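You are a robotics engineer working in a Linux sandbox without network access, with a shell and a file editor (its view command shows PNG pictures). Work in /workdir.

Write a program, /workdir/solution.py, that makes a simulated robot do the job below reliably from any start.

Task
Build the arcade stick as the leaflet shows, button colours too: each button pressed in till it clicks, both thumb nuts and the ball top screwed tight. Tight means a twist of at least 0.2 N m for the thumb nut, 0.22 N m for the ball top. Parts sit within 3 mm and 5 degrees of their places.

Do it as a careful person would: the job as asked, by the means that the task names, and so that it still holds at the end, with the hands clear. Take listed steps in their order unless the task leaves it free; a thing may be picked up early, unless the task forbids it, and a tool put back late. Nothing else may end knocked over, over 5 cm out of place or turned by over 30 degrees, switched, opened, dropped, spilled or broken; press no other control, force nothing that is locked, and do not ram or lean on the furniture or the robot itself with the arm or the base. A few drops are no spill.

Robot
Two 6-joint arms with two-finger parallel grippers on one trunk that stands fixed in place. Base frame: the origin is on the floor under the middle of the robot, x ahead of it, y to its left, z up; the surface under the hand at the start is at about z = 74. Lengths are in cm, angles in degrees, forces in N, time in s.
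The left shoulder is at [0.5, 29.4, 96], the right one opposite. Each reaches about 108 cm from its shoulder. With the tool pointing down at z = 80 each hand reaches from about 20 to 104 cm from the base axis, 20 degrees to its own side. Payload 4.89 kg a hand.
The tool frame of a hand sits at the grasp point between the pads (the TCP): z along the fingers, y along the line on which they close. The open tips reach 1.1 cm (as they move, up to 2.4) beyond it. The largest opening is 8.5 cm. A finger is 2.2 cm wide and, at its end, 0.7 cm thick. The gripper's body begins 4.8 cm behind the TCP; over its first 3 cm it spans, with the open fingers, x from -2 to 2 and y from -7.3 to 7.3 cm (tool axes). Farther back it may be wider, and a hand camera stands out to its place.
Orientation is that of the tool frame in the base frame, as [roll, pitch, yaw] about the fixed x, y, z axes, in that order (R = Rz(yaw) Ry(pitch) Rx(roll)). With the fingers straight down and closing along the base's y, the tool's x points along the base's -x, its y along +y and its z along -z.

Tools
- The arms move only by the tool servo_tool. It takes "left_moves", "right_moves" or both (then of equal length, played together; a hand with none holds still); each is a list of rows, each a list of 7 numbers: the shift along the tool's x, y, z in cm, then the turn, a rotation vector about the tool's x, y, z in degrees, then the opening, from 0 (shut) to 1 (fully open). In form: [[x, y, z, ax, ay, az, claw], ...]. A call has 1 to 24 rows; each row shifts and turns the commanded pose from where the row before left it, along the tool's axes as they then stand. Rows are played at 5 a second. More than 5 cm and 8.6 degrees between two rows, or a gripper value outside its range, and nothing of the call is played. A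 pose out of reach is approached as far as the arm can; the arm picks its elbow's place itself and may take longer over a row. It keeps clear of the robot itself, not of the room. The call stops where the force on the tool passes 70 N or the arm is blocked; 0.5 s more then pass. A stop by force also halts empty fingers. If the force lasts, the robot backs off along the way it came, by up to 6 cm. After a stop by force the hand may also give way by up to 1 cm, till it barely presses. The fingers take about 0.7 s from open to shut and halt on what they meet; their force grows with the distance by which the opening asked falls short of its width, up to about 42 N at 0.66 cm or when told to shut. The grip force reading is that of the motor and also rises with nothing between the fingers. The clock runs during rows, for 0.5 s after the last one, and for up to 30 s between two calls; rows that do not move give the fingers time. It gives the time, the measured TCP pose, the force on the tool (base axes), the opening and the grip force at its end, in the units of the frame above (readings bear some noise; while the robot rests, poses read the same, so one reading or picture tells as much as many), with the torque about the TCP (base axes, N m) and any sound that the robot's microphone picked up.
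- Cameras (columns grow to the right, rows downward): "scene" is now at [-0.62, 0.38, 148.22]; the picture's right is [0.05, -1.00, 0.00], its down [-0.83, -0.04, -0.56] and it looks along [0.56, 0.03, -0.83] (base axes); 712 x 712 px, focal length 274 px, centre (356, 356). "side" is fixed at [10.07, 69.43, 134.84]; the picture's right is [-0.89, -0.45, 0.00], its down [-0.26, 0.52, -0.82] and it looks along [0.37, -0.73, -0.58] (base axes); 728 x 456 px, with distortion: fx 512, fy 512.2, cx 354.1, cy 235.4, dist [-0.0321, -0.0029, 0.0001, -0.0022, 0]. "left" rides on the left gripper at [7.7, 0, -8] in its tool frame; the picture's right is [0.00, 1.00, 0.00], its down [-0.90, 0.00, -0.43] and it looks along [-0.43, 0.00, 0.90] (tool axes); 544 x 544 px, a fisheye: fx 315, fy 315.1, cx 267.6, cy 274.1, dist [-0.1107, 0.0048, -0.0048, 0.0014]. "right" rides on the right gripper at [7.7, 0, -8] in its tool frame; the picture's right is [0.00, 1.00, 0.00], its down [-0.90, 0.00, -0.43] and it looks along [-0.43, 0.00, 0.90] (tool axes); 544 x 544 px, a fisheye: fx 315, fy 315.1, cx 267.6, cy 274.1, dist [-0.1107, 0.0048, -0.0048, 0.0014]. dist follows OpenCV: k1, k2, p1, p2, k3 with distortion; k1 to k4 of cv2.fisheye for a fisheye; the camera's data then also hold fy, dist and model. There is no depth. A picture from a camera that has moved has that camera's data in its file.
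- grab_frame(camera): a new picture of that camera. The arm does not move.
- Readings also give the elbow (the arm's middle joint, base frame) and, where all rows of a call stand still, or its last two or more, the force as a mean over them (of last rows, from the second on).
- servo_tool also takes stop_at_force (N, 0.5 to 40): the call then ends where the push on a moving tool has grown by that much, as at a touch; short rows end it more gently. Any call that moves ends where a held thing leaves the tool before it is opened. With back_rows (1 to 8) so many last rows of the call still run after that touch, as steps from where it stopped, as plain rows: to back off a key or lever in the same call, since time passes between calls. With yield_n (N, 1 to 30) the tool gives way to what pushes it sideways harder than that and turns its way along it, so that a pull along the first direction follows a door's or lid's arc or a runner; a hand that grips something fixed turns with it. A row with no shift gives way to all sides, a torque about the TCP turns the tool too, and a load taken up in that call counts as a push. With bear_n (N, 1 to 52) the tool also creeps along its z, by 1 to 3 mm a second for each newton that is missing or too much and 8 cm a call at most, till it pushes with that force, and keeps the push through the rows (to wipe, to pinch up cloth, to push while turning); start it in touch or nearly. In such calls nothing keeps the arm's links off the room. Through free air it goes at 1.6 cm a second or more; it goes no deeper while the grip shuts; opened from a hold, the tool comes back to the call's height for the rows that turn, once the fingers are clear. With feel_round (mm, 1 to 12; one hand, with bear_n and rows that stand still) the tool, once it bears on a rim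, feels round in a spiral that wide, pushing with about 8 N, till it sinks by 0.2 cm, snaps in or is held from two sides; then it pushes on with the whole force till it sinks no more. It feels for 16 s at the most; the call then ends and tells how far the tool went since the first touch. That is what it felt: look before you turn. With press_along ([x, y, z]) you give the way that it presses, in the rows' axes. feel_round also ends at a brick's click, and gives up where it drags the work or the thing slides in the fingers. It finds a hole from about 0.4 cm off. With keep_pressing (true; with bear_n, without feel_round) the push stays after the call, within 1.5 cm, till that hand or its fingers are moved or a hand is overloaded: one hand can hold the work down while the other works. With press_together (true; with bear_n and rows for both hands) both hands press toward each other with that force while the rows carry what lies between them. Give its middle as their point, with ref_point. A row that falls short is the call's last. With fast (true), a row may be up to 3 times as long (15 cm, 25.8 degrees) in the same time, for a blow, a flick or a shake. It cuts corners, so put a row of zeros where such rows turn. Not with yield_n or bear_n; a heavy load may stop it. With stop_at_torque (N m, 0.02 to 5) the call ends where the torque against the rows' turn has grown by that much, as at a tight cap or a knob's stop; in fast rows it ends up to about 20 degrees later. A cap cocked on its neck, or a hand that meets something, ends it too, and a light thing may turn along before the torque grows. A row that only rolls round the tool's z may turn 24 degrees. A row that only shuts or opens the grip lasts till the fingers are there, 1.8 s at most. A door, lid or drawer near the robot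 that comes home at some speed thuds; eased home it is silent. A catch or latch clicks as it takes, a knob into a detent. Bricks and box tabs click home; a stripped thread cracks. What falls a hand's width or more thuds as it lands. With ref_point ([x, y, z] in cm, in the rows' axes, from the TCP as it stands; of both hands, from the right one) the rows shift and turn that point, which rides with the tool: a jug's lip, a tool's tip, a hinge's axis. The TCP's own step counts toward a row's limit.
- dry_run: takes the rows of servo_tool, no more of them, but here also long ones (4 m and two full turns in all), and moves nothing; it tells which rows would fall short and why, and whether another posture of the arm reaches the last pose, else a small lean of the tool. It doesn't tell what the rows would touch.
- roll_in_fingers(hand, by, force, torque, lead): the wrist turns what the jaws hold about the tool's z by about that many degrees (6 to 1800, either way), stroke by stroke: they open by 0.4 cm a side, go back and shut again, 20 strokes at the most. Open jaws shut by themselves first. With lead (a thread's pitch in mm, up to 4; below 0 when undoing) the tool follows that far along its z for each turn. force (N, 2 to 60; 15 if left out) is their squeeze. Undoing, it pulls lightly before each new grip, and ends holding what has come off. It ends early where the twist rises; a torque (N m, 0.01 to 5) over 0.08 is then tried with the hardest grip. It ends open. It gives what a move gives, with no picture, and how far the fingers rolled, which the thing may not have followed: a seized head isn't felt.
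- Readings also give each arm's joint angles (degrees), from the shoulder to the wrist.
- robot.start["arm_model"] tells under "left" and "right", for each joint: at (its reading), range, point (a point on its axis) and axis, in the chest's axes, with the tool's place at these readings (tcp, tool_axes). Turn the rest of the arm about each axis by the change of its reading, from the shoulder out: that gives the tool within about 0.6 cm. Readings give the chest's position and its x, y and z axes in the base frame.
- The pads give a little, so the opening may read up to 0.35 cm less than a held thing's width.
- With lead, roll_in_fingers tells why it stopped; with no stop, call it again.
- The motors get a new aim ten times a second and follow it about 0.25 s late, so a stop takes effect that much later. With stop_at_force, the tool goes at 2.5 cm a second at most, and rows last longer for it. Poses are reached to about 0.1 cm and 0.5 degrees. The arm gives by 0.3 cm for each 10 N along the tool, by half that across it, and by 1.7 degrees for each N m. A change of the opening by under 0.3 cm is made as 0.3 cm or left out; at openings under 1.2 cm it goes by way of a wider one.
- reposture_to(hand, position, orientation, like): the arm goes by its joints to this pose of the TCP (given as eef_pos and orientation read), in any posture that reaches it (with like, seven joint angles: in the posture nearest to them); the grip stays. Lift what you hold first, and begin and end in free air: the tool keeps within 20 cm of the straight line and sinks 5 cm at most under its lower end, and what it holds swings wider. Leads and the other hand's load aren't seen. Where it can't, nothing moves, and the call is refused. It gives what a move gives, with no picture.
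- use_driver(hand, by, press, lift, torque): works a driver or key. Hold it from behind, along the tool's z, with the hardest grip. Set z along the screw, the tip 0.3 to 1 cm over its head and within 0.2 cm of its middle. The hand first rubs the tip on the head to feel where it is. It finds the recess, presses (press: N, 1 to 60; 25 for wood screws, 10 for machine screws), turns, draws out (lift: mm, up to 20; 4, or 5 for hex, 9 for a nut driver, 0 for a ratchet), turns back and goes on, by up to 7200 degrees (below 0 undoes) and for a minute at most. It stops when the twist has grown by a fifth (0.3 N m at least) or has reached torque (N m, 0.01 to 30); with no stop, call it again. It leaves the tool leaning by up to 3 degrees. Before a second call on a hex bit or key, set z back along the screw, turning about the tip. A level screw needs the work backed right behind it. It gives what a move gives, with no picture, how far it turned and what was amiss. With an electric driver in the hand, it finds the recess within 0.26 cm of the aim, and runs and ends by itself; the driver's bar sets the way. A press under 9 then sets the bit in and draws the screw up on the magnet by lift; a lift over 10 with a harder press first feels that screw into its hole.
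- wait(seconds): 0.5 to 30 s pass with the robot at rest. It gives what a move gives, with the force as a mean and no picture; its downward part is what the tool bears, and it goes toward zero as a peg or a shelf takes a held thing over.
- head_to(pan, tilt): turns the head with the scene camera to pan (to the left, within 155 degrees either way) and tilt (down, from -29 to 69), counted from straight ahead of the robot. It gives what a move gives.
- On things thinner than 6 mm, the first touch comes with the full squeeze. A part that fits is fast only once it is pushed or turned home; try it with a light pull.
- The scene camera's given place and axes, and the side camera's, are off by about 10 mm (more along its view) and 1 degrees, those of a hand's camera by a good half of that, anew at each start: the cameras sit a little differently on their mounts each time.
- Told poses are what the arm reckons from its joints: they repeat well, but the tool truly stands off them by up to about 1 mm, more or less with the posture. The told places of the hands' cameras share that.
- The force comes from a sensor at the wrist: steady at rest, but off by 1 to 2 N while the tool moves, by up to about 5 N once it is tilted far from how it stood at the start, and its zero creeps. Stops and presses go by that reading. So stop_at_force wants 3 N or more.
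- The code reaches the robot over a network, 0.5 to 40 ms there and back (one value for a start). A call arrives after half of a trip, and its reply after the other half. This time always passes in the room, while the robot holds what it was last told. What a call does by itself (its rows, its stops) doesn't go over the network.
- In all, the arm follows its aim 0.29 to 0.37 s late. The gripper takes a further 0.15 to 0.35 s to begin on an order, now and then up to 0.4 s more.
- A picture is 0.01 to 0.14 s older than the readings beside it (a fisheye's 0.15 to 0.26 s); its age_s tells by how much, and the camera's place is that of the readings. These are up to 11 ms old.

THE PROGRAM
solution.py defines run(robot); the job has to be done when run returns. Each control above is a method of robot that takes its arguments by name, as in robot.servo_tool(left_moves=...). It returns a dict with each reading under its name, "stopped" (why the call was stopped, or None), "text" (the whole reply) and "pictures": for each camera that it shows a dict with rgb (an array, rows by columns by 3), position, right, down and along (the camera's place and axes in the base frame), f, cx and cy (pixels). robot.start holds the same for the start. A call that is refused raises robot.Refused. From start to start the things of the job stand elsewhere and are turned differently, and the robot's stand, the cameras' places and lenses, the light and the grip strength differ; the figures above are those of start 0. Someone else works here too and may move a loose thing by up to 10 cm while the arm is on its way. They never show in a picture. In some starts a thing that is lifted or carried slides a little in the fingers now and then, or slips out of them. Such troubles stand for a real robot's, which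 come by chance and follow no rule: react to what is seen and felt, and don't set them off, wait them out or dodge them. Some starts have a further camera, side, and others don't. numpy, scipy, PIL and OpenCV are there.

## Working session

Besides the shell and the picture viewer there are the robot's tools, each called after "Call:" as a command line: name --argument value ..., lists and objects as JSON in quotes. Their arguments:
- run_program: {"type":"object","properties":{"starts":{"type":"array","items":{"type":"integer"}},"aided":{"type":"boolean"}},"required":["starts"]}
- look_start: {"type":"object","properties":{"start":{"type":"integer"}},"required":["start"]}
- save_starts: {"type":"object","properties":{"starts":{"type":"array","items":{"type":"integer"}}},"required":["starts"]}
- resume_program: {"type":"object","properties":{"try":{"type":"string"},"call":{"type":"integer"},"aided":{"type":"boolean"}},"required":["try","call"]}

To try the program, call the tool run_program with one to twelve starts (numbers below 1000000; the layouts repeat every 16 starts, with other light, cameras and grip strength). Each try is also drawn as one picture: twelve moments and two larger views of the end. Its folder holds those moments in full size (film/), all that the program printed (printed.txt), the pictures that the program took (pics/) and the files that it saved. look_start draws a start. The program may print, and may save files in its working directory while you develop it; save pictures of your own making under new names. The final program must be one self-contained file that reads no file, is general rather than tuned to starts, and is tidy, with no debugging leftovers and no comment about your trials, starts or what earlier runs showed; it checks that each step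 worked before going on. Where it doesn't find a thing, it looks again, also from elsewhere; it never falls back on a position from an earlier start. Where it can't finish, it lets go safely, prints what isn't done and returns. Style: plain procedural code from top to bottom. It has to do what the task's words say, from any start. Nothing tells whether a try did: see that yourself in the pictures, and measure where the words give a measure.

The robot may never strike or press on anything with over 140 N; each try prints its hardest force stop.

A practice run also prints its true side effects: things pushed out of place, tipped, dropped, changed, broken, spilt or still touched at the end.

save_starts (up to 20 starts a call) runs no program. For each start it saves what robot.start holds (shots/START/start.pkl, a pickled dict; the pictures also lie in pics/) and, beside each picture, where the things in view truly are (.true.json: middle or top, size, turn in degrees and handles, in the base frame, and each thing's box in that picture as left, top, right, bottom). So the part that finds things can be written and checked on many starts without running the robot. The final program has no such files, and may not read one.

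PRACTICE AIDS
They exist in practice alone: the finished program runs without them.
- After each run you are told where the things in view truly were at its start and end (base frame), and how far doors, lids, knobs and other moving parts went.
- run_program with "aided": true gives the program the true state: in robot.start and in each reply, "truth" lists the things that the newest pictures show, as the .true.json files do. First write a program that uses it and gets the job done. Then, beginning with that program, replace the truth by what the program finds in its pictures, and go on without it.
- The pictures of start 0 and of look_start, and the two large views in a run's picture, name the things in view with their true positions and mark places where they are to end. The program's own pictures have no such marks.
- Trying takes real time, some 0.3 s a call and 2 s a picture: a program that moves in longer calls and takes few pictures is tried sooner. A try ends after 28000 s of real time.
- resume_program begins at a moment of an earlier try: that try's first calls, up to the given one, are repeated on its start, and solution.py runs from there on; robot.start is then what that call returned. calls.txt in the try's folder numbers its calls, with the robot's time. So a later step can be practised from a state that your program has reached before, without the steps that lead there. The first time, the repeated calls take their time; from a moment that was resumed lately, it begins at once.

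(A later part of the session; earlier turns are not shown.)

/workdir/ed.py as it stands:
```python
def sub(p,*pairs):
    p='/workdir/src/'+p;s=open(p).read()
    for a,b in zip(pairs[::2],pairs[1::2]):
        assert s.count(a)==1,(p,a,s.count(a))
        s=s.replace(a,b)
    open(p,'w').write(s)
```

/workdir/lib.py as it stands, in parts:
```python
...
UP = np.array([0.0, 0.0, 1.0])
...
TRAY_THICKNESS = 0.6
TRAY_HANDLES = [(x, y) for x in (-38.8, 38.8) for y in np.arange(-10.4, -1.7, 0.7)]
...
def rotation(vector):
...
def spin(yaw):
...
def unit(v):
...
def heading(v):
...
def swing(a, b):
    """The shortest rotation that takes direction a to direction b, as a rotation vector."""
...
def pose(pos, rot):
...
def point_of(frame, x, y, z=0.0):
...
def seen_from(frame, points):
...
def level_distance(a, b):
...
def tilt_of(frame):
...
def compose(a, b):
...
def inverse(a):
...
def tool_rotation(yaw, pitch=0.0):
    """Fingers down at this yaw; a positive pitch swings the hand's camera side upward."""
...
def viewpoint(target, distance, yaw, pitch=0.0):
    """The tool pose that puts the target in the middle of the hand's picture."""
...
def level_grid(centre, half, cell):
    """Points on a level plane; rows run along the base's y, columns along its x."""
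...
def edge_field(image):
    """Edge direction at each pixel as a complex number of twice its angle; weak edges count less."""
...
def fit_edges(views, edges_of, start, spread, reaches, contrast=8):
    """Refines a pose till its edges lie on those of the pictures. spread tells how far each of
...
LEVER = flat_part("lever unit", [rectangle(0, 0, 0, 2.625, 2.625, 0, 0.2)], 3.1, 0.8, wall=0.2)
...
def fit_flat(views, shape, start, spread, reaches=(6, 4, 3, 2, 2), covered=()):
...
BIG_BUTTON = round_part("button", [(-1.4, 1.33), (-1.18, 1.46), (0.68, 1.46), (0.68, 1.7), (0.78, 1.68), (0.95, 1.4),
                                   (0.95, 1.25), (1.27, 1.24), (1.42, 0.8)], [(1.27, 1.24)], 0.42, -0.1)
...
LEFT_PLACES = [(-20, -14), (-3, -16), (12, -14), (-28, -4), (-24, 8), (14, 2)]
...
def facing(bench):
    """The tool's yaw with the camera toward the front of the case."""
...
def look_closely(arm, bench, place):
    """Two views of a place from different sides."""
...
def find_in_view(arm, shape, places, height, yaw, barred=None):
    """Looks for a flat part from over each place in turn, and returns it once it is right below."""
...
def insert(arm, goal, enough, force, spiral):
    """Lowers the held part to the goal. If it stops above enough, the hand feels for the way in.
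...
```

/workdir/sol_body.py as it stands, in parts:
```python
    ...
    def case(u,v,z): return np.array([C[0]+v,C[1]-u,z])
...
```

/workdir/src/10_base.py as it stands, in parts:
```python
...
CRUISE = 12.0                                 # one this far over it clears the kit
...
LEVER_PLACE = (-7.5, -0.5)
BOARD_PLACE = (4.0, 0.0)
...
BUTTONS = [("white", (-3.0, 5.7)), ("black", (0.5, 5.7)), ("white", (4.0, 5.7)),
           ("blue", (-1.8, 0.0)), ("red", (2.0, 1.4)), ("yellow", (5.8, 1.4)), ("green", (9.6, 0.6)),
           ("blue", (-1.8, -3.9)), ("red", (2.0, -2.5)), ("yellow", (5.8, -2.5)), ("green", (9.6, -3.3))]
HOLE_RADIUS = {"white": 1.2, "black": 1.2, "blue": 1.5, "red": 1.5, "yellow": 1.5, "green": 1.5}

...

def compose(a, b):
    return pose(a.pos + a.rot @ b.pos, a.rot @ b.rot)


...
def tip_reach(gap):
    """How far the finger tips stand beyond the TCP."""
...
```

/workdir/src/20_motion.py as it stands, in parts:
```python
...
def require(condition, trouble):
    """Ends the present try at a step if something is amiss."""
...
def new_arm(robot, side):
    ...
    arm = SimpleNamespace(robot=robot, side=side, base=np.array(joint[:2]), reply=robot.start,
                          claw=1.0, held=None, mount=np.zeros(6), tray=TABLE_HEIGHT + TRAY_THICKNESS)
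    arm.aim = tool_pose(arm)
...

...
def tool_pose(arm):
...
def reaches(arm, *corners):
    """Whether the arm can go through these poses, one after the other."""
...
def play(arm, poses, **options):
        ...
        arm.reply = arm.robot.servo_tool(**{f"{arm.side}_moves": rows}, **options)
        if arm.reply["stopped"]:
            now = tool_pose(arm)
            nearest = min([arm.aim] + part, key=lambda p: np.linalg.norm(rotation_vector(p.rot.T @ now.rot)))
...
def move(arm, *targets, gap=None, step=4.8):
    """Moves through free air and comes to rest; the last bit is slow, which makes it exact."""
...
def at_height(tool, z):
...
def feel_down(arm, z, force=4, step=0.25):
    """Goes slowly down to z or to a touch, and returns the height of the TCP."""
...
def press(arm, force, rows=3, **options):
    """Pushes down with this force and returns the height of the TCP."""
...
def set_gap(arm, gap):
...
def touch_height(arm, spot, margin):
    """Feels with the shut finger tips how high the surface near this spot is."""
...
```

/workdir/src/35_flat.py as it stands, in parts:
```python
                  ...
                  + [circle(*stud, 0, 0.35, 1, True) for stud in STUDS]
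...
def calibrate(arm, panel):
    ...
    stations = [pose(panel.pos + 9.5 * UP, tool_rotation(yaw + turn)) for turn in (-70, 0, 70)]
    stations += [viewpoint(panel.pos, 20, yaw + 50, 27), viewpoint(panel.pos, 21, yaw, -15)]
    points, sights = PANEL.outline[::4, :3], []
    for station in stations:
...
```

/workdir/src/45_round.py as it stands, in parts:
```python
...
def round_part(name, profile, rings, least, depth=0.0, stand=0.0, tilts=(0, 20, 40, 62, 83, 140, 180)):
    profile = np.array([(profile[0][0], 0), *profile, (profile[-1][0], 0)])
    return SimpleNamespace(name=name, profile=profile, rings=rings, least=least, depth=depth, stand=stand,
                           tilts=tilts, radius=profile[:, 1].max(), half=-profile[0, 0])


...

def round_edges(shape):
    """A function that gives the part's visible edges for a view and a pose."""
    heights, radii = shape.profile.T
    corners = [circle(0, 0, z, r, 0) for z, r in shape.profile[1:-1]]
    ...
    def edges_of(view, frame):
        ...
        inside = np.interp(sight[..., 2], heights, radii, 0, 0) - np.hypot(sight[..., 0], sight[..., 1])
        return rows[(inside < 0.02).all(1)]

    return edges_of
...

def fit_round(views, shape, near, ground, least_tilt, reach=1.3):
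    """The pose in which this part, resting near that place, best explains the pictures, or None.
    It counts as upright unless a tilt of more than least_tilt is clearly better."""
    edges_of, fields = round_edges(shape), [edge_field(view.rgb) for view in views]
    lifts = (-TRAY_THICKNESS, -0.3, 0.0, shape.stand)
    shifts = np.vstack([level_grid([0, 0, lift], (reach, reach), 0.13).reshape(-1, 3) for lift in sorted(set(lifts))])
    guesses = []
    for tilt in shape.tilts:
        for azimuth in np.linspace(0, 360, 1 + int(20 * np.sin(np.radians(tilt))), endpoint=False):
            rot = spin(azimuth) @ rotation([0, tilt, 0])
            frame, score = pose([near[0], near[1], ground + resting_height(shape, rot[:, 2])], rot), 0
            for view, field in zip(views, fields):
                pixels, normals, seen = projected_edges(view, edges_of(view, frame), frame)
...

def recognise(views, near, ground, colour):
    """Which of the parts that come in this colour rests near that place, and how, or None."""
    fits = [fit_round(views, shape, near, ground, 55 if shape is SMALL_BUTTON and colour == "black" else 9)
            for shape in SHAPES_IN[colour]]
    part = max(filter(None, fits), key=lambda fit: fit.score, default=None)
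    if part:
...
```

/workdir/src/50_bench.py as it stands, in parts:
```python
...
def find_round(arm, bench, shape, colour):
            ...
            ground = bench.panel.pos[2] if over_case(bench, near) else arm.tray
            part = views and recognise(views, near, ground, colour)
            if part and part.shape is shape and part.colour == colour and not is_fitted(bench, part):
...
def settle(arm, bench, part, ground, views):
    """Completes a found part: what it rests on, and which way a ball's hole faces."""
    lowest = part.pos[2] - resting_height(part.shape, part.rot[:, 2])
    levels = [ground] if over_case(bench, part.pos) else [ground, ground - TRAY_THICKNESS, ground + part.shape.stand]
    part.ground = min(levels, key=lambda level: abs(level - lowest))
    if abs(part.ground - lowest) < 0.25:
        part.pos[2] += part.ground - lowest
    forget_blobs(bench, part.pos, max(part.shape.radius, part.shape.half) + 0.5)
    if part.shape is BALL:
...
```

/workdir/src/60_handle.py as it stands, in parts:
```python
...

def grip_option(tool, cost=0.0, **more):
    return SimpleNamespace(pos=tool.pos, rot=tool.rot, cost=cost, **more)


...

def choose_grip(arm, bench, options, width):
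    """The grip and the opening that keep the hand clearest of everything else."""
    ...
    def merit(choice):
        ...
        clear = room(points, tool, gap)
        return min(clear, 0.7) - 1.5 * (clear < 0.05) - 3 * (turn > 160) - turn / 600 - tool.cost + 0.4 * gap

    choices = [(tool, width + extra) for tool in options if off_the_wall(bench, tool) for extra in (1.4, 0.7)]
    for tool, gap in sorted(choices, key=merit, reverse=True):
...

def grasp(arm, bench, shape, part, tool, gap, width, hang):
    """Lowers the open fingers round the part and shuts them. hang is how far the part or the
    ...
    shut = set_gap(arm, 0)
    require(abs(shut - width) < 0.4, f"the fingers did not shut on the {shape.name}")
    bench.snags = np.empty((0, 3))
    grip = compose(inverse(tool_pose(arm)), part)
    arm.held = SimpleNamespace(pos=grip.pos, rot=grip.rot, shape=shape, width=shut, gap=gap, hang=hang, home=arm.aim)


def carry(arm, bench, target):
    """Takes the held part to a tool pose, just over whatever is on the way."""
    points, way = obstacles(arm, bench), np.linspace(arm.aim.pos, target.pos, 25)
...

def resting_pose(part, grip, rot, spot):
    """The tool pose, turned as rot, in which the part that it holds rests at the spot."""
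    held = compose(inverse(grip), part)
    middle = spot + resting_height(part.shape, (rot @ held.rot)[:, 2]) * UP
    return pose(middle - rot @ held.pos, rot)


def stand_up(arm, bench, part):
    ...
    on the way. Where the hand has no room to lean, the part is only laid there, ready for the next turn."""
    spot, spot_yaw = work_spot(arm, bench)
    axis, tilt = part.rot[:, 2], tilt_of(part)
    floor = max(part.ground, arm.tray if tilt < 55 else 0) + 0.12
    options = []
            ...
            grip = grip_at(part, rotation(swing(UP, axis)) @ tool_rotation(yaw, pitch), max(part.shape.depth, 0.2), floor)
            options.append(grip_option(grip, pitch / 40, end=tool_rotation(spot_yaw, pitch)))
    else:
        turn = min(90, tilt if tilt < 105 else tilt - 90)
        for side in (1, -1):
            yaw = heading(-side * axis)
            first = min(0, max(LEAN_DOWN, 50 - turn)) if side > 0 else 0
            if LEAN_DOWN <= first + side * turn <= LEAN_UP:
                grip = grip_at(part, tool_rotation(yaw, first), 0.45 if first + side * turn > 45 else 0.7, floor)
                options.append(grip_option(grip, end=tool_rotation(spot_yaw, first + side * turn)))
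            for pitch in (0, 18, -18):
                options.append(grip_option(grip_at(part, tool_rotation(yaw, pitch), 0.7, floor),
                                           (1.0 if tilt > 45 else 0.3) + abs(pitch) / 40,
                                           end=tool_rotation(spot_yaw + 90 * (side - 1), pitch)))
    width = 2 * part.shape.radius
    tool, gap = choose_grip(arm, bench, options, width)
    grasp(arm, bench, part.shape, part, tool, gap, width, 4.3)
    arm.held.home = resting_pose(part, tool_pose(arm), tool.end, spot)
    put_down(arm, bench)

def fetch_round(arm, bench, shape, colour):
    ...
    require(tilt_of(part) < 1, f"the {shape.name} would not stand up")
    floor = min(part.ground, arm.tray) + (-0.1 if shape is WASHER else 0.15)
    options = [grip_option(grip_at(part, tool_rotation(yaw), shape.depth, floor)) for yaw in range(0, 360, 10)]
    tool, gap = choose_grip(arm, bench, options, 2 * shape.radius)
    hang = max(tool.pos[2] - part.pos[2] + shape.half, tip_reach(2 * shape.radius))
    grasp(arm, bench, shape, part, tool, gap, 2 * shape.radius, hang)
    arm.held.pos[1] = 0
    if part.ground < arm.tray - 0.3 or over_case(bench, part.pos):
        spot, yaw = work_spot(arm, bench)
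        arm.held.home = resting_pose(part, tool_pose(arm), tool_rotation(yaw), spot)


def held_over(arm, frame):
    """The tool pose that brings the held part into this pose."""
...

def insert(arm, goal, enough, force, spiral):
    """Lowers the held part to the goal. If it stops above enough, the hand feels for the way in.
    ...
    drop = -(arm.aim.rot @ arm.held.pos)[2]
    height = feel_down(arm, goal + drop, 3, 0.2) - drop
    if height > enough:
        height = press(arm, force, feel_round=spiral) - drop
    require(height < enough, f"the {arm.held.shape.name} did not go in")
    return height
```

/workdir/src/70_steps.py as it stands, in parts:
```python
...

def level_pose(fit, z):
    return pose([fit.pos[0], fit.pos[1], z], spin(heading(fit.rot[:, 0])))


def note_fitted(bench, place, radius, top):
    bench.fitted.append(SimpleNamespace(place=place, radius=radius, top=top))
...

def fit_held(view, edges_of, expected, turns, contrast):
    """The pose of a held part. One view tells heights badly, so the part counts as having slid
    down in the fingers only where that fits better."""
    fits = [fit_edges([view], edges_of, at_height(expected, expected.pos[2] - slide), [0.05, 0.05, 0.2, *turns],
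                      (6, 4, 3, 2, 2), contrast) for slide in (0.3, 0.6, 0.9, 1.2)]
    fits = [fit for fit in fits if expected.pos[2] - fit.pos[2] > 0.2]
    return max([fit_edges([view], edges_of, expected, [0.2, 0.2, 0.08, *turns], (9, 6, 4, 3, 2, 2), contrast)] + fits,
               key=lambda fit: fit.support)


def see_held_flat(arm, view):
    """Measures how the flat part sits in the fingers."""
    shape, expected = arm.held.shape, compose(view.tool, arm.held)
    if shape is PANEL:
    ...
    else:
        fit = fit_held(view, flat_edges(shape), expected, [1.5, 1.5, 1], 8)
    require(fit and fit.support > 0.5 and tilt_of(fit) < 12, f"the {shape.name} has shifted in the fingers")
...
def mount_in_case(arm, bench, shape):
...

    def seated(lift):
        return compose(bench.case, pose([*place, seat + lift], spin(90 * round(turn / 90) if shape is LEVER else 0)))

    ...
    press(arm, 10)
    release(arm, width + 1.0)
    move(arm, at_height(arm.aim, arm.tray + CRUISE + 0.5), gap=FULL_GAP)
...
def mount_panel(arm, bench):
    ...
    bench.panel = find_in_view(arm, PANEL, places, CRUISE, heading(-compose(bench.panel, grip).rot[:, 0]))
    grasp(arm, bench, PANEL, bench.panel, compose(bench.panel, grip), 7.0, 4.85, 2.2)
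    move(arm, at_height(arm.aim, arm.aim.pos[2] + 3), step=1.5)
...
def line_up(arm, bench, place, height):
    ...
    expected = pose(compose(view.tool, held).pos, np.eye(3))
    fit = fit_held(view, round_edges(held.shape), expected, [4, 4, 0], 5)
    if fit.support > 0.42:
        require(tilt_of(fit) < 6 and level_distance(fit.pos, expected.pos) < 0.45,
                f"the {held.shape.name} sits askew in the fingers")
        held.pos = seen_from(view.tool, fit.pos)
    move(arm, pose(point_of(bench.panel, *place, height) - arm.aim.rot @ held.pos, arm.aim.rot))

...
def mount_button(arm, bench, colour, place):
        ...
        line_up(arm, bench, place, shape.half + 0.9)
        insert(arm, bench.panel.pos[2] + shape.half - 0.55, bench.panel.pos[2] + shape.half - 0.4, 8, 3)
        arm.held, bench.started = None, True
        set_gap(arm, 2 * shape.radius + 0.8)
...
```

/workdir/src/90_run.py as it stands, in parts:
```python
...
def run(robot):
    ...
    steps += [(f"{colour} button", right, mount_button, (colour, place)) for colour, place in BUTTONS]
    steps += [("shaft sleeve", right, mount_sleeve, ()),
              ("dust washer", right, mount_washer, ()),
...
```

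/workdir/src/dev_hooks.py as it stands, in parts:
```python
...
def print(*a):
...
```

```bash
cd /workdir && cat > tmp/st.py <<'EOF'
import re,sys,glob,collections,numpy as np
S=collections.defaultdict(list);R=[]
for f in sorted(glob.glob('runs/%s_start*/log.txt'%sys.argv[1])):
    step=''
    for l in open(f):
        m=re.search(r'STEP (\w+) (.*)',l)
        if m: step=m[1]+' '+(m[2].split(',')[0].strip("[]'") if m[1]!='x' else '')
        m=re.search(r'= fit_held <line_up .* rv\[(.*?)\] sup ([\d.]+) n(\d+) d\[(.*?)\]',l)
        if m: S['held '+step].append((float(m[2]),np.linalg.norm(eval(m[1])[:2]),*np.abs(eval(m[4]))))
        m=re.search(r'= (fit_\w+) <(see_on_panel|see_panel|see_case|mount_in_case) .* sup ([\d.]+) n(\d+) d\[(.*?)\]',l)
        if m: S[m[2]+' '+(step if m[2]!='see_panel' else '')].append((float(m[3]),0,*np.abs(eval(m[5]))))
        if 'feel_round' in l: R.append(f[5:17]+' '+step+' '+l.split('since the first touch:')[-1].strip()[:110])
for k,v in sorted(S.items()):
    v=np.array(v);print('%-42s n%3d sup min %.2f med %.2f | tilt max %.1f | d max'%(k,len(v),v[:,0].min(),np.median(v[:,0]),v[:,1].max()),v[:,2:].max(0))
print('\n'.join(R))
EOF
./py tmp/st.py 015; grep -h "fingers rolled" runs/015_start*/log.txt | grep stopped | sed 's/.*fingers rolled/rolled/' | cut -c1-230 | sed 's/rolled: [0-9.]* | strokes: [0-9]* |//' | sort | uniq -c; grep -h "touch_height <screw" runs/015_start*/log.txt | awk '{printf "%s ",$6}'
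```

```text
held mount_button black                    n 10 sup min 0.33 med 0.45 | tilt max 4.0 | d max [0.11 0.07 0.02]
held mount_button blue                     n 19 sup min 0.39 med 0.57 | tilt max 4.8 | d max [0.23 0.07 0.06]
held mount_button green                    n 18 sup min 0.46 med 0.56 | tilt max 2.6 | d max [0.1  0.08 0.07]
held mount_button red                      n 18 sup min 0.48 med 0.59 | tilt max 1.6 | d max [0.12 0.07 0.07]
held mount_button white                    n 20 sup min 0.55 med 0.61 | tilt max 2.4 | d max [0.13 0.07 0.04]
held mount_button yellow                   n 18 sup min 0.65 med 0.71 | tilt max 1.5 | d max [0.09 0.08 0.05]
held mount_sleeve                          n  9 sup min 0.46 med 0.53 | tilt max 2.1 | d max [0.05 0.05 0.01]
held mount_washer                          n  9 sup min 0.68 med 0.74 | tilt max 2.3 | d max [0.06 0.04 0.02]
held screw_on ball top                     n  9 sup min 0.61 med 0.74 | tilt max 0.7 | d max [0.08 0.06 0.04]
held screw_on thumb nut                    n 20 sup min 0.77 med 0.83 | tilt max 2.1 | d max [0.12 0.06 0.24]
mount_in_case mount_in_case encoder board  n 28 sup min 0.84 med 0.91 | tilt max 0.0 | d max [0.14 0.09 0.16]
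mount_in_case mount_in_case lever unit     n 24 sup min 0.76 med 0.95 | tilt max 0.0 | d max [0.17 0.06 0.25]
see_case mount_in_case encoder board       n 33 sup min 0.64 med 0.74 | tilt max 0.0 | d max [0.1  0.3  0.09]
see_case mount_in_case lever unit          n 36 sup min 0.51 med 0.62 | tilt max 0.0 | d max [0.17 0.13 0.07]
see_case mount_panel                       n 11 sup min 0.68 med 0.72 | tilt max 0.0 | d max [0.08 0.08 0.03]
see_on_panel mount_sleeve                  n 18 sup min 0.47 med 0.57 | tilt max 0.0 | d max [0.19 0.06 0.06]
see_on_panel mount_washer                  n 18 sup min 0.45 med 0.61 | tilt max 0.0 | d max [0.06 0.09 0.08]
see_panel                                  n186 sup min 0.77 med 0.94 | tilt max 0.0 | d max [0.2  0.09 0.05]
015_start64/ mount_in_case lever unit [0.07, 0.02, -0.02]
015_start64/ screw_on thumb nut [0.04, 0.01, -0.01] | stopped in row 3 (right hand): it sank and bears again, or is held from two sides; the c
015_start64/ mount_button black [-0.1, -0.05, 0.02] | stopped in row 3 (right hand): it sank and bears again, or is held from two sides; the c
015_start66/ mount_in_case encoder board [-0.11, 0.1, 0.01] | stopped in row 3 (left hand): it sank and bears again, or is held from two sides; the com
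015_start66/ mount_button white [0.09, 0.08, 0.01] | stopped in row 3 (right hand): it sank and bears again, or is held from two sides; the co
015_start68/ mount_in_case lever unit [-0.06, 0.14, -0.01]
015_start68/ screw_on thumb nut [0.09, -0.03, -0.4] | stopped in row 3 (right hand): it sank and bears again, or is held from two sides; the c
015_start68/ mount_button green [-0.17, -0.16, -0.03]
015_start68/ mount_button blue [-0.04, 0.07, 0.01]
015_start68/ mount_washer  [0.07, -0.04, -2.08] | stopped in row 3 (right hand): it sank and bears again, or is held from two sides; the 
015_start69/ mount_in_case lever unit [-0.26, 0.12, -0.03]
015_start69/ mount_in_case encoder board [-0.06, -0.18, -0.69] | stopped in row 3 (left hand): it sank and bears again, or is held from two sides; the 
015_start71/ mount_panel  [0.09, -0.1, -0.05] | stopped in row 3 (left hand): it sank and bears again, or is held from two sides; the co
015_start71/ screw_on thumb nut [0.09, 0.0, -0.41] | stopped in row 3 (right hand): it sank and bears again, or is held from two sides; the co
015_start71/ screw_on ball top [-0.06, 0.05, 0.0]
015_start72/ mount_in_case lever unit [0.14, 0.08, -0.01]
015_start72/ mount_panel  [-0.07, 0.15, -0.04] | stopped in row 3 (left hand): it sank and bears again, or is held from two sides; the c
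015_start72/ screw_on thumb nut [-0.01, -0.01, -0.03] | stopped in row 3 (right hand): it sank and bears again, or is held from two sides; the
015_start72/ mount_button red [0.05, -0.08, -0.17] | stopped in row 3 (right hand): it sank and bears again, or is held from two sides; the 
015_start72/ mount_button blue [0.1, 0.08, 0.01] | stopped in row 3 (right hand): it sank and bears again, or is held from two sides; the com
015_start74/ screw_on thumb nut [0.0, -0.01, -0.02] | stopped in row 3 (right hand): it sank and bears again, or is held from two sides; the c
015_start74/ mount_button white [0.05, 0.03, 0.02] | stopped in row 3 (right hand): it sank and bears again, or is held from two sides; the co
015_start74/ mount_button blue [-0.01, -0.05, 0.02] | stopped in row 3 (right hand): it sank and bears again, or is held from two sides; the 
015_start75/ mount_in_case encoder board [-0.05, 0.13, -0.7] | stopped in row 3 (left hand): it sank and bears again, or is held from two sides; the co
015_start75/ mount_button black [-0.1, -0.08, -0.03] | stopped in row 3 (right hand): it sank and bears again, or is held from two sides; the 
015_start75/ mount_button red [0.03, 0.01, -0.21] | heard: pop | stopped in row 3 (right hand): it sank and bears again, or is held from two
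015_start75/ mount_sleeve  [-0.07, -0.05, -0.02]
015_start76/ mount_in_case lever unit [0.08, 0.04, -0.03]
015_start77/ mount_in_case encoder board [-0.05, -0.24, -0.69] | stopped in row 3 (left hand): it sank and bears again, or is held from two sides; the 
015_start78/ screw_on thumb nut [-0.01, 0.02, -0.02] | stopped in row 3 (right hand): it sank and bears again, or is held from two sides; the 
015_start78/ mount_button black [-0.02, -0.01, 0.01] | stopped in row 3 (right hand): it sank and bears again, or is held from two sides; the 
015_start78/ mount_button blue [-0.01, -0.05, 0.02] | stopped in row 3 (right hand): it sank and bears again, or is held from two sides; the 
015_start79/ mount_panel  [-0.04, -0.01, -0.08] | stopped in row 3 (left hand): it sank and bears again, or is held from two sides; the 
     29  stopped: the twist at the wrist rose to the torque asked for
-0.03 -0.05 -0.05 -0.05 -0.08 -0.01 -0.08 -0.05 -0.08 -0.05 -0.12 -0.10 -0.03 -0.09 0.00 -0.06 -0.06 -0.05 -0.03 -0.08 -0.10 -0.01 -0.09 -0.08 -0.06 -0.05 -0.11 -0.04 -0.10 
```

```bash
cd /workdir && cat > tmp/st2.py <<'EOF'
import re,sys,glob,collections,numpy as np
S=collections.defaultdict(list)
for f in sorted(glob.glob('runs/%s_start*/log.txt'%sys.argv[1])):
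    step='';first=None
    for l in open(f):
        m=re.search(r'STEP (\w+) (.*)',l)
        if m: step=m[2].split(',')[0].strip("[]'") or m[1]; step={'white':'small','black':'small','blue':'big','red':'big','green':'big','yellow':'big'}.get(step,step)
        m=re.search(r'(feel_down|press)<insert.*?\} \[(.*?)\] \[.*?\] F (\[.*?\])',l)
        if m:
            z=eval(m[2])[2]
            if first is None: first=z;F=m[3];t='T' if 'TOUCH' in l else ''
            last=z
        m=re.search(r'= insert <\w+ ([\d.]+) goal ([\d.]+) enough ([\d.]+)',l)
        if m:
            h,g,e=map(float,m.groups());S[step].append('%.2f%s'%(h+first-last-e,t)+('>%.2f'%(h-e) if first!=last else ''));first=None
        if '!!!!' in l: first=None
for k,v in S.items(): print(k,' '.join(v),'\n')
EOF
./py tmp/st2.py 015; grep -B3 -A1 "fit_held <line_up.*-0\.[1-9][0-9]*\] " runs/015_start*/log.txt | grep -v "pic\|see_panel" | cut -c1-200
```

```text
lever unit 0.54T>-0.20 -0.22T 0.32T>-0.20 0.57T>-0.25 -0.23T 0.47T>-0.25 -0.16T -0.23T 0.48T>-0.25 -0.11T -0.14T -0.22T 

encoder board -0.22T 0.17T>-0.24 -0.25T 0.46T>-0.25 -0.24T -0.28T -0.20T 0.55T>-0.20 0.46T>-0.23 -0.21T -0.26T 

mount_panel -0.25T -0.22T -0.25T -0.27T 0.95T>-0.29 1.14T>-0.27 -0.24T -0.26T -0.21T -0.21T 1.14T>-0.28 

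thumb nut -0.27T 0.14T>-0.28 -0.24T -0.21T -0.23T 0.08T>-0.32 -0.24T 0.12T>-0.29 -0.28T 0.06T>-0.28 -0.24T 0.00T>-0.29 -0.31T -0.00T -0.29T -0.23T -0.25T 0.18T>-0.24 -0.28T -0.21T 

small -0.19 0.08T>-0.96 -0.14 0.01T>-0.87 -0.12 -0.12 -0.16 -0.14 -0.22 -0.12 -0.12 -0.17 -0.05 -0.18 -0.15 0.07T>-0.87 -0.16 -0.19 -0.26 0.06T>-0.98 -0.19 -0.15 -0.20 -0.16 -0.08 0.05T>-0.93 -0.12 -0.18 -0.17 -0.13 

big -0.07T -0.13 -0.11 -0.16 -0.17 -0.16 -0.15 -0.12 -0.11 -0.11 -0.16 -0.16 0.05T>-0.82 0.11T>-1.02 -0.15 -0.21 -0.13 -0.09 -0.16 -0.13 -0.09 -0.12 -0.21 -0.14 -0.20 -0.16 0.11T>-1.02 -0.18 -0.09 0.10T>-1.15 -0.10 -0.22 -0.18 -0.18 -0.14 -0.18 -0.10 0.12T>-1.04 -0.15 -0.21 -0.13 -0.22 0.10T>-1.16 -0.12 -0.20 -0.16 -0.12 -0.16 -0.12 -0.27 -0.19 -0.09 -0.24 -0.18 -0.24 -0.13 -0.20 -0.10 -0.16 -0.17 -0.19 0.08T>-1.17 -0.09 -0.26 -0.16 -0.18 -0.15 -0.21 -0.13 -0.21 -0.14 -0.15 -0.15 

mount_sleeve -1.88 -1.81 -1.91 -1.80 -1.82 1.21T>-1.95 -1.92 -1.90 -1.80 

mount_washer -1.11 0.93T>-1.16 -1.11 -1.11 -1.06 -1.12 -1.18 -1.13 -1.10 

ball top -0.25T -0.22T 0.11T>-0.19 -0.26T -0.21T -0.26T -0.26T -0.26T -0.24T 

runs/015_start71/log.txt-      TRUTH thumb nut [52.2, -0.9, 82.5] y-1 t0
runs/015_start71/log.txt:        = fit_held <line_up [52.24, -0.9, 82.46] rv[0.3, -0.8, 0.0] sup 0.83 n63 d[0.02, -0.02, -0.24] 0.1s
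runs/015_start71/log.txt-#173 408/851 R move<line_up<screw_on  [52.11, -0.82, 84.38] [-180.0, 0.0, 179.4] F [0.4, 0.7, 0.5] Tz 0.02 g 2.48 31.9 
```

```bash
cd /workdir && cat > tmp/e1.py <<'EOF'
from ed import sub
sub('35_flat.py', '''    stations += [viewpoint(panel.pos, 20, yaw + 50, 27), viewpoint(panel.pos, 21, yaw, -15)]
''', '''    slanting = [viewpoint(panel.pos, 20, yaw + turn, 27) for turn in (50, 80, 110, 140)]
    stations += [station for station in slanting if reaches(arm, station)][:1] + [viewpoint(panel.pos, 21, yaw, -15)]
''')
sub('45_round.py', '''    return SimpleNamespace(name=name, profile=profile, rings=rings, least=least, depth=depth, stand=stand,
                           tilts=tilts, radius=profile[:, 1].max(), half=-profile[0, 0])
''', '''    radius = profile[:, 1].max()
    return SimpleNamespace(name=name, profile=profile, rings=rings, least=least, depth=depth, stand=stand, tilts=tilts,
                           radius=radius, half=-profile[0, 0], waist=profile[profile[:, 1] > radius - 0.03, 0].mean())
''', '''def round_edges(shape):
    """A function that gives the part's visible edges for a view and a pose."""
''', '''def round_edges(shape, floor=0.0):
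    """A function that gives the part's visible edges above the floor for a view and a pose."""
''', '''        return rows[(inside < 0.02).all(1)]
''', '''        return rows[(inside < 0.02).all(1) & (rows[:, :3] @ frame.rot[2] + frame.pos[2] > floor)]
''', '''def fit_round(views, shape, near, ground, least_tilt, reach=1.3):
    """The pose in which this part, resting near that place, best explains the pictures, or None.
    It counts as upright unless a tilt of more than least_tilt is clearly better."""
    edges_of, fields = round_edges(shape), [edge_field(view.rgb) for view in views]
    lifts = (-TRAY_THICKNESS, -0.3, 0.0, shape.stand)
    shifts = np.vstack([level_grid([0, 0, lift], (reach, reach), 0.13).reshape(-1, 3) for lift in sorted(set(lifts))])
    guesses = []
    for tilt in shape.tilts:
        for azimuth in np.linspace(0, 360, 1 + int(20 * np.sin(np.radians(tilt))), endpoint=False):
            rot = spin(azimuth) @ rotation([0, tilt, 0])
            frame, score = pose([near[0], near[1], ground + resting_height(shape, rot[:, 2])], rot), 0
''', '''def fit_round(views, shape, near, ground, least_tilt, sunk=0.0):
    """The pose in which this part, resting near that place or sunk this far into a hole there, best
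    explains the pictures, or None. It counts as upright unless a tilt over least_tilt is clearly better."""
    edges_of, fields = round_edges(shape, ground if sunk else 0), [edge_field(view.rgb) for view in views]
    lifts = (-0.3, 0.0, 0.3) if sunk else sorted({-TRAY_THICKNESS, -0.3, 0.0, shape.stand})
    shifts = np.vstack([level_grid([0, 0, lift], (1.3, 1.3), 0.13).reshape(-1, 3) for lift in lifts])
    guesses = []
    for tilt in shape.tilts:
        for azimuth in np.linspace(0, 360, 1 + int(20 * np.sin(np.radians(tilt))), endpoint=False):
            rot = spin(azimuth) @ rotation([0, tilt, 0])
            frame, score = pose([near[0], near[1], ground - sunk + resting_height(shape, rot[:, 2])], rot), 0
''', '''def recognise(views, near, ground, colour):
    """Which of the parts that come in this colour rests near that place, and how, or None."""
    fits = [fit_round(views, shape, near, ground, 55 if shape is SMALL_BUTTON and colour == "black" else 9)
            for shape in SHAPES_IN[colour]]
''', '''def recognise(views, near, ground, colour, on_panel):
    """Which of the parts that come in this colour rests near that place, and how, or None."""
    fits = [fit_round(views, shape, near, ground, 55 if shape is SMALL_BUTTON and colour == "black" else 9, sunk)
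            for shape in SHAPES_IN[colour] for sunk in ((0, 1.0, 1.8) if on_panel and colour != "black" else (0,))]
''')
sub('50_bench.py', 'recognise(views, near, ground, colour)', 'recognise(views, near, ground, colour, over_case(bench, near))',
'''    """Completes a found part: what it rests on, and which way a ball's hole faces."""
    lowest = part.pos[2] - resting_height(part.shape, part.rot[:, 2])
    levels = [ground] if over_case(bench, part.pos) else [ground, ground - TRAY_THICKNESS, ground + part.shape.stand]
    part.ground = min(levels, key=lambda level: abs(level - lowest))
    if abs(part.ground - lowest) < 0.25:
        part.pos[2] += part.ground - lowest
''', '''    """Completes a found part: the level of the ground round it, and which way a ball's hole faces."""
    lowest = part.pos[2] - resting_height(part.shape, part.rot[:, 2])
    levels = [ground] if over_case(bench, part.pos) else [ground, ground - TRAY_THICKNESS, ground + part.shape.stand]
    foot = min(levels, key=lambda level: abs(level - lowest))
    part.ground = min(ground, foot)
    if abs(foot - lowest) < 0.25:
        part.pos[2] += foot - lowest
''')
sub('60_handle.py', '''def grip_option(tool, cost=0.0, **more):
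    return SimpleNamespace(pos=tool.pos, rot=tool.rot, cost=cost, **more)
''', '''def grip_option(tool, width, cost=0.0, end=None):
    """A way to take a part. end is how the tool is turned to set it down, if that is to follow."""
    return SimpleNamespace(pos=tool.pos, rot=tool.rot, width=width, cost=cost, end=end)
''', 'def choose_grip(arm, bench, options, width):', 'def choose_grip(arm, bench, options):',
 '- tool.cost + 0.4 * gap', '- tool.cost + 0.4 * (gap - tool.width)',
 '(tool, width + extra)', '(tool, tool.width + extra)',
 'def grasp(arm, bench, shape, part, tool, gap, width, hang):', 'def grasp(arm, bench, shape, part, tool, gap, hang):',
 'abs(shut - width) < 0.4', 'abs(shut - tool.width) < 0.4',
 '''gap=gap, hang=hang, home=arm.aim)
''', '''gap=gap, hang=hang, home=arm.aim)
    away = min((part.pos - point_of(bench.case, *handle) for handle in TRAY_HANDLES), key=np.linalg.norm) * [1, 1, 0]
    if np.linalg.norm(away) < tool.width / 2 + 1.2 and shape is not PANEL:
        move(arm, pose(arm.aim.pos + 0.2 * UP + 0.8 * unit(away), arm.aim.rot))
''',
'''def resting_pose(part, grip, rot, spot):
    """The tool pose, turned as rot, in which the part that it holds rests at the spot."""
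    held = compose(inverse(grip), part)
    middle = spot + resting_height(part.shape, (rot @ held.rot)[:, 2]) * UP
    return pose(middle - rot @ held.pos, rot)
''', '''def resting_pose(held, rot, spot):
    """The tool pose, turned as rot, in which the held round part rests at the spot."""
    middle = spot + resting_height(held.shape, (rot @ held.rot)[:, 2]) * UP
    return pose(middle - rot @ held.pos, rot)


def set_home_upright(arm, bench):
    """Makes the work spot the place where the held round part is to be set down, upright."""
    spot, yaw = work_spot(arm, bench)
    lean = swing((tool_rotation(yaw) @ arm.held.rot)[:, 2], UP)
    arm.held.home = resting_pose(arm.held, rotation(unit(lean) * min(np.linalg.norm(lean), 35)) @ tool_rotation(yaw), spot)
''',
'''    axis, tilt = part.rot[:, 2], tilt_of(part)
''', '''    axis, tilt, width = part.rot[:, 2], tilt_of(part), 2 * part.shape.radius
''',
'''            options.append(grip_option(grip, pitch / 40, end=tool_rotation(spot_yaw, pitch)))
''', '''            options.append(grip_option(grip, width, pitch / 40, tool_rotation(spot_yaw, pitch)))
''',
'''        for side in (1, -1):
            yaw = heading(-side * axis)
            first = min(0, max(LEAN_DOWN, 50 - turn)) if side > 0 else 0
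            if LEAN_DOWN <= first + side * turn <= LEAN_UP:
                grip = grip_at(part, tool_rotation(yaw, first), 0.45 if first + side * turn > 45 else 0.7, floor)
                options.append(grip_option(grip, end=tool_rotation(spot_yaw, first + side * turn)))
            for pitch in (0, 18, -18):
                options.append(grip_option(grip_at(part, tool_rotation(yaw, pitch), 0.7, floor),
                                           (1.0 if tilt > 45 else 0.3) + abs(pitch) / 40,
                                           end=tool_rotation(spot_yaw + 90 * (side - 1), pitch)))
    width = 2 * part.shape.radius
    tool, gap = choose_grip(arm, bench, options, width)
    grasp(arm, bench, part.shape, part, tool, gap, width, 4.3)
    arm.held.home = resting_pose(part, tool_pose(arm), tool.end, spot)
''', '''        shallow = max(floor, point_of(part, 0, 0, part.shape.waist)[2] - 0.35)
        for side, (lowest, cost) in product((1, -1), [(floor, 0.0), (shallow, 0.8)]):
            yaw = heading(-side * axis)
            first = min(0, max(LEAN_DOWN, 50 - turn)) if side > 0 else 0
            if LEAN_DOWN <= first + side * turn <= LEAN_UP:
                grip = grip_at(part, tool_rotation(yaw, first), 0.45 if first + side * turn > 45 else 0.7, lowest)
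                options.append(grip_option(grip, width, cost, tool_rotation(spot_yaw, first + side * turn)))
            for pitch in (0, 18, -18):
                options.append(grip_option(grip_at(part, tool_rotation(yaw, pitch), 0.7, lowest), width,
                                           cost + (1.0 if tilt > 45 else 0.3) + abs(pitch) / 40,
                                           tool_rotation(spot_yaw + 90 * (side - 1), pitch)))
    tool, gap = choose_grip(arm, bench, options)
    grasp(arm, bench, part.shape, part, tool, gap, 4.3)
    arm.held.home = resting_pose(arm.held, tool.end, spot)
''',
'''    floor = min(part.ground, arm.tray) + (-0.1 if shape is WASHER else 0.15)
    options = [grip_option(grip_at(part, tool_rotation(yaw), shape.depth, floor)) for yaw in range(0, 360, 10)]
    tool, gap = choose_grip(arm, bench, options, 2 * shape.radius)
''', '''    floor = part.ground + (-0.1 if shape is WASHER else 0.12)
    tool, gap = choose_grip(arm, bench, [grip_option(grip_at(part, tool_rotation(yaw), shape.depth, floor), 2 * shape.radius)
                                         for yaw in range(0, 360, 10)])
''', '''tool, gap, 2 * shape.radius, hang)''', '''tool, gap, hang)''',
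'''    if part.ground < arm.tray - 0.3 or over_case(bench, part.pos):
        spot, yaw = work_spot(arm, bench)
        arm.held.home = resting_pose(part, tool_pose(arm), tool_rotation(yaw), spot)
''', '''    if abs(part.ground - arm.tray) > 0.3:
        set_home_upright(arm, bench)
''',
'''def insert(arm, goal, enough, force, spiral):''', '''def insert(arm, goal, enough, force, spiral, touch=3):''',
'''feel_down(arm, goal + drop, 3, 0.2) - drop''', '''feel_down(arm, goal + drop, touch, 0.2) - drop''',
'''    require(height < enough, f"the {arm.held.shape.name} did not go in")
''', '''    require(height < enough, f"the {arm.held.shape.name} did not go in")
    if height < goal - 0.3:
        move(arm, at_height(arm.aim, goal + drop))
''')
sub('70_steps.py', '''    fits = [fit for fit in fits if expected.pos[2] - fit.pos[2] > 0.2]
    return max([fit_edges([view], edges_of, expected, [0.2, 0.2, 0.08, *turns], (9, 6, 4, 3, 2, 2), contrast)] + fits,
               key=lambda fit: fit.support)
''', '''    fits = [fit for fit in fits if expected.pos[2] - fit.pos[2] > 0.2]
    fits.append(fit_edges([view], edges_of, expected, [0.2, 0.2, 0.08, *turns], (9, 6, 4, 3, 2, 2), contrast))
    for angle in (-42, -28, -14, 14, 28, 42):
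        turn = rotation(angle * view.tool.rot[:, 1])
        start = pose(expected.pos + pivot * (UP - turn[:, 2]), turn @ expected.rot)
        fits.append(fit_edges([view], edges_of, start, [0.2, 0.2, 0.1, 6, 6, turns[2]], (6, 4, 3, 2, 2), contrast))
    return max(fits, key=lambda fit: fit.support - 0.1 * (tilt_of(fit) > 5))
''', '''def fit_held(view, edges_of, expected, turns, contrast):
    """The pose of a held part. One view tells heights badly, so the part counts as having slid
    down in the fingers only where that fits better."""
''', '''def fit_held(view, edges_of, expected, pivot, turns, contrast):
    """The pose of a held part: as expected, slid down in the fingers or swung round the line between
    them, which lies pivot over its frame."""
''', 'fit_held(view, flat_edges(shape), expected, [1.5', 'fit_held(view, flat_edges(shape), expected, 0, [1.5',
'''    fit = fit_held(view, round_edges(held.shape), expected, [4, 4, 0], 5)
    if fit.support > 0.42:
        require(tilt_of(fit) < 6 and level_distance(fit.pos, expected.pos) < 0.45,
                f"the {held.shape.name} sits askew in the fingers")
        held.pos = seen_from(view.tool, fit.pos)
''', '''    fit = fit_held(view, round_edges(held.shape), expected, held.shape.waist, [4, 4, 0], 5)
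    if fit.support > 0.42:
        held.pos = seen_from(view.tool, fit.pos)
        if tilt_of(fit) > 6 and held.shape is not BALL:
            held.rot = view.tool.rot.T @ fit.rot
            set_home_upright(arm, bench)
            require(False, f"the {held.shape.name} sits askew in the fingers")
''',
'''        insert(arm, bench.panel.pos[2] + shape.half - 0.55, bench.panel.pos[2] + shape.half - 0.4, 8, 3)
''', '''        insert(arm, bench.panel.pos[2] + shape.half - 0.6, bench.panel.pos[2] + shape.half - 0.4, 3, 3, touch=8)
''',
'''    grasp(arm, bench, PANEL, bench.panel, compose(bench.panel, grip), 7.0, 4.85, 2.2)''',
'''    grasp(arm, bench, PANEL, bench.panel, grip_option(compose(bench.panel, grip), 4.85), 7.0, 2.2)''')
EOF
./py tmp/e1.py; grep -n "def mount_in_case" -A45 src/70_steps.py | head -5; grep -n "def mount_button" -A32 src/70_steps.py
```

```text
55:def mount_in_case(arm, bench, shape):
56-    """Step 2: the lever unit into its frame, or the board onto its pins."""
57-    if shape is LEVER:
58-        place, seat, start, width, tips = LEVER_PLACE, -0.88, (-9, -16), 5.3, -1.4
59-        grips = [(0, turn) for turn in (0, 90, 180, 270)]
217:def mount_button(arm, bench, colour, place):
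218-    """Steps 5 to 7: starts the button in its hole, lets it drop and presses it till it clicks."""
219-    shape, home = (BIG_BUTTON, -0.62) if HOLE_RADIUS[colour] > 1.3 else (SMALL_BUTTON, -0.5)
220-    if not bench.started:
221-        fetch_round(arm, bench, shape, colour)
222-        line_up(arm, bench, place, shape.half + 0.9)
223-        insert(arm, bench.panel.pos[2] + shape.half - 0.6, bench.panel.pos[2] + shape.half - 0.4, 3, 3, touch=8)
224-        arm.held, bench.started = None, True
225-        set_gap(arm, 2 * shape.radius + 0.8)
226-    top = point_of(bench.panel, *place, home + shape.profile[-1, 0])
227-    bench.hints = [top]
228-    move(arm, at_height(arm.aim, max(arm.aim.pos[2], top[2] + tip_reach(0) + 2.2)))
229-    off = touch_height(arm, top, 1.6) - top[2]
230-    bench.started = -0.3 < off < 1.5
231-    require(bench.started, "the button is not in its hole")
232-    for force in (14, 28, 40):
233-        off = press(arm, force) - tip_reach(0) - top[2]
234-        if "snap" in arm.reply["text"] or "click" in arm.reply["text"]:
235-            break
236-    bench.started = off < 0.2
237-    require(abs(off) < 0.2, "the button did not click in")
238-    move(arm, at_height(arm.aim, arm.aim.pos[2] + 3))
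239-    note_fitted(bench, place, shape.radius, home + shape.profile[-1, 0])
240-
241-
242-def mount_sleeve(arm, bench):
243-    """Step 8."""
244-    shaft = see_on_panel(arm, bench, SHAFT, bench.shaft, 1.85)
245-    if shaft.support > SHAFT.least:
246-        bench.shaft = shaft.pos[:2]
247-    fetch_round(arm, bench, SLEEVE, "black")
248-    line_up(arm, bench, bench.shaft, 5.7)
249-    level = bench.panel.pos[2]
```

```bash
cd /workdir && cat > tmp/e1.py <<'EOF'
from ed import sub
s=open('src/70_steps.py').read()
a=s.index('def mount_in_case'); b=s.index('    def seated(lift):\n        return compose(bench.case')
s=s[:a]+'''def mount_in_case(arm, bench, shape):
    """Step 2: the lever unit into its frame, or the board onto its pins."""
    place, seat = (LEVER_PLACE, -0.88) if shape is LEVER else (BOARD_PLACE, -3.33)
    fetch_flat(arm, bench, shape, (place[0] - 1.5, -16))
    turn = heading(bench.case.rot.T @ tool_rotation(facing(bench)) @ arm.held.rot[:, 0])

'''+s[b:]
a=s.index('def mount_button'); b=s.index('def mount_sleeve')
s=s[:a]+'''def press_button(arm, bench, place, height, forces):
    """Presses on a button till it clicks. Returns how far its top stays over this height."""
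    top = point_of(bench.panel, *place, height)
    move(arm, at_height(arm.aim, max(arm.aim.pos[2], top[2] + tip_reach(0) + 2.2)))
    off = touch_height(arm, top, 1.6) - top[2]
    for force in forces if -0.3 < off < 1.0 else ():
        off = press(arm, force) - tip_reach(0) - top[2]
        if "snap" in arm.reply["text"] or "click" in arm.reply["text"]:
            break
    move(arm, at_height(arm.aim, arm.aim.pos[2] + 2.5))
    return off


def press_all_buttons(arm, bench):
    """Makes sure that the work on its neighbours has loosened no button."""
    for button in bench.fitted:
        if any(button.place == place for _, place in BUTTONS):
            require(abs(press_button(arm, bench, button.place, button.top, [28])) < 0.2, "a button has come out")
    arm.popped = False


def mount_button(arm, bench, colour, place):
    """Steps 5 to 7: starts the button in its hole, lets it drop and presses it till it clicks."""
    shape = BIG_BUTTON if HOLE_RADIUS[colour] > 1.3 else SMALL_BUTTON
    if not bench.started:
        fetch_round(arm, bench, shape, colour)
        line_up(arm, bench, place, shape.half + 0.9)
        insert(arm, bench.panel.pos[2] + shape.half - 0.6, bench.panel.pos[2] + shape.half - 0.4, 3, 3, touch=8)
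        arm.held, bench.started = None, True
        set_gap(arm, 2 * shape.radius + 0.8)
    bench.hints = [point_of(bench.panel, *place)]
    off = press_button(arm, bench, place, BUTTON_TOP, (14, 28, 40))
    bench.started = abs(off) < 0.2
    require(bench.started, "the button did not click in")
    if arm.popped:
        press_all_buttons(arm, bench)
    note_fitted(bench, place, shape.radius, BUTTON_TOP)


'''+s[b:]
open('src/70_steps.py','w').write(s)
sub('70_steps.py','release(arm, width + 1.0)','release(arm, arm.held.width + 1.0)')
sub('10_base.py','''HOLE_RADIUS =''','''BUTTON_TOP = 0.79
HOLE_RADIUS =''')
sub('20_motion.py','claw=1.0, held=None, mount','claw=1.0, held=None, popped=False, mount',
'''        if arm.reply["stopped"]:
''','''        arm.popped |= "pop" in arm.reply["text"].partition("heard")[2].split("\\n")[0]
        if arm.reply["stopped"]:
''')
sub('90_run.py','''    steps += [("shaft sleeve"''','''    steps += [("check the buttons", right, press_all_buttons, ()),
              ("shaft sleeve"''')
sub('60_handle.py','''def held_over(''','''def flat_grips(shape, part):
    """The ways to take the lever unit or the board. By the ends of its long header, the board can
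    only be set down elsewhere."""
    if shape is LEVER:
        grips = [((0, 0, -1.4), turn, 5.3, 0) for turn in (0, 90, 180, 270)]
    else:
        grips = [((x, 0, 0), turn, 3.6, abs(x) / 8) for x in (0, -0.8, 0.8, -1.6, 1.6) for turn in (0, 180)]
        grips += [((0, y, 0.2), turn, 5.46, 1.0) for y in (-0.5, -1.4) for turn in (90, 270)]
    options = []
    for (tips, turn, width, cost), pitch in product(grips, (0, 15, -15)):
        rot = tool_rotation(turn, pitch)
        grip = pose(tips + abs(pitch) / 60 * UP - tip_reach(width) * rot[:, 2], rot)
        options.append(grip_option(compose(part, grip), width, cost + abs(pitch) / 5, pitch if cost >= 1 else None))
    return options


def fetch_flat(arm, bench, shape, near):
    """Finds the lever unit or the board, first near this place before the case, and takes it."""
    for _ in range(3):
        places = bench.hints + [point_of(bench.case, x, y) for x, y in [near] + LEFT_PLACES]
        bench.hints = []
        part = find_in_view(arm, shape, places, CRUISE + 1, facing(bench), lambda pos: over_case(bench, pos))
        part = fit_flat(look_closely(arm, bench, part.pos), shape, part, [0.4, 0.4, 0.3, 3, 3, 3])
        require(part.support > shape.least - 0.1, f"the {shape.name} has been moved")
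        bench.blobs = [blob for blob in bench.blobs if np.any(np.abs(seen_from(part, blob.pos)[:2]) > shape.size + 0.7)]
        if tilt_of(part) < 3:
            part = level_pose(part, part.pos[2])
        tool, gap = choose_grip(arm, bench, flat_grips(shape, part))
        grasp(arm, bench, shape, part, tool, gap, tool.pos[2] - part.pos[2] + shape.height)
        if tool.end is None:
            return
        spot, yaw = work_spot(arm, bench)
        rot = tool_rotation(yaw, tool.end)
        arm.held.home = pose(spot + shape.height * UP - rot @ arm.held.pos, rot)
        put_down(arm, bench)
    require(False, f"the {shape.name} is hemmed in")


def held_over(''',
'''    """A way to take a part. end is how the tool is turned to set it down, if that is to follow."""''',
'''    """A way to take a part. end is the tool's pitch for setting it down, if that is to follow."""''',
'pitch / 40, tool_rotation(spot_yaw, pitch)))','pitch / 40, pitch))',
'cost, tool_rotation(spot_yaw, first + side * turn)))','cost, first + side * turn))',
'''abs(pitch) / 40,
                                           tool_rotation(spot_yaw + 90 * (side - 1), pitch)))''','''abs(pitch) / 40, pitch))''',
'''    arm.held.home = resting_pose(arm.held, tool.end, spot)
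''','''    spot, yaw = work_spot(arm, bench)
    if tilt >= 24 and (tool_rotation(0, tool.end) @ arm.held.rot)[0, 2] > 0:
        yaw -= 180
    arm.held.home = resting_pose(arm.held, tool_rotation(yaw, tool.end), spot)
''','''    spot, spot_yaw = work_spot(arm, bench)
''','')
sub('70_steps.py','''def level_pose(fit, z):
    return pose([fit.pos[0], fit.pos[1], z], spin(heading(fit.rot[:, 0])))


''','')
sub('10_base.py','''def compose(a, b):''','''def level_pose(frame, z):
    return pose([frame.pos[0], frame.pos[1], z], spin(heading(frame.rot[:, 0])))


def compose(a, b):''')
EOF
./py tmp/e1.py; ./mk.sh; sed -n '/^def stand_up/,/^def fetch_round/p' src/60_handle.py
```

```text
def stand_up(arm, bench, part):
    """Takes a part that is tilted, lying or hard to reach to the work spot and turns it toward upright
    on the way. Where the hand has no room to lean, the part is only laid there, ready for the next turn."""
    axis, tilt, width = part.rot[:, 2], tilt_of(part), 2 * part.shape.radius
    floor = max(part.ground, arm.tray if tilt < 55 else 0) + 0.12
    options = []
    if tilt < 24:
        for yaw, pitch in product(range(0, 360, 15), (0, 18)):
            grip = grip_at(part, rotation(swing(UP, axis)) @ tool_rotation(yaw, pitch), max(part.shape.depth, 0.2), floor)
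            options.append(grip_option(grip, width, pitch / 40, pitch))
    else:
        turn = min(90, tilt if tilt < 105 else tilt - 90)
        shallow = max(floor, point_of(part, 0, 0, part.shape.waist)[2] - 0.35)
        for side, (lowest, cost) in product((1, -1), [(floor, 0.0), (shallow, 0.8)]):
            yaw = heading(-side * axis)
            first = min(0, max(LEAN_DOWN, 50 - turn)) if side > 0 else 0
            if LEAN_DOWN <= first + side * turn <= LEAN_UP:
                grip = grip_at(part, tool_rotation(yaw, first), 0.45 if first + side * turn > 45 else 0.7, lowest)
                options.append(grip_option(grip, width, cost, first + side * turn))
            for pitch in (0, 18, -18):
                options.append(grip_option(grip_at(part, tool_rotation(yaw, pitch), 0.7, lowest), width,
                                           cost + (1.0 if tilt > 45 else 0.3) + abs(pitch) / 40, pitch))
    tool, gap = choose_grip(arm, bench, options)
    grasp(arm, bench, part.shape, part, tool, gap, 4.3)
    spot, yaw = work_spot(arm, bench)
    if tilt >= 24 and (tool_rotation(0, tool.end) @ arm.held.rot)[0, 2] > 0:
        yaw -= 180
    arm.held.home = resting_pose(arm.held, tool_rotation(yaw, tool.end), spot)
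    put_down(arm, bench)


def fetch_round(arm, bench, shape, colour):
```

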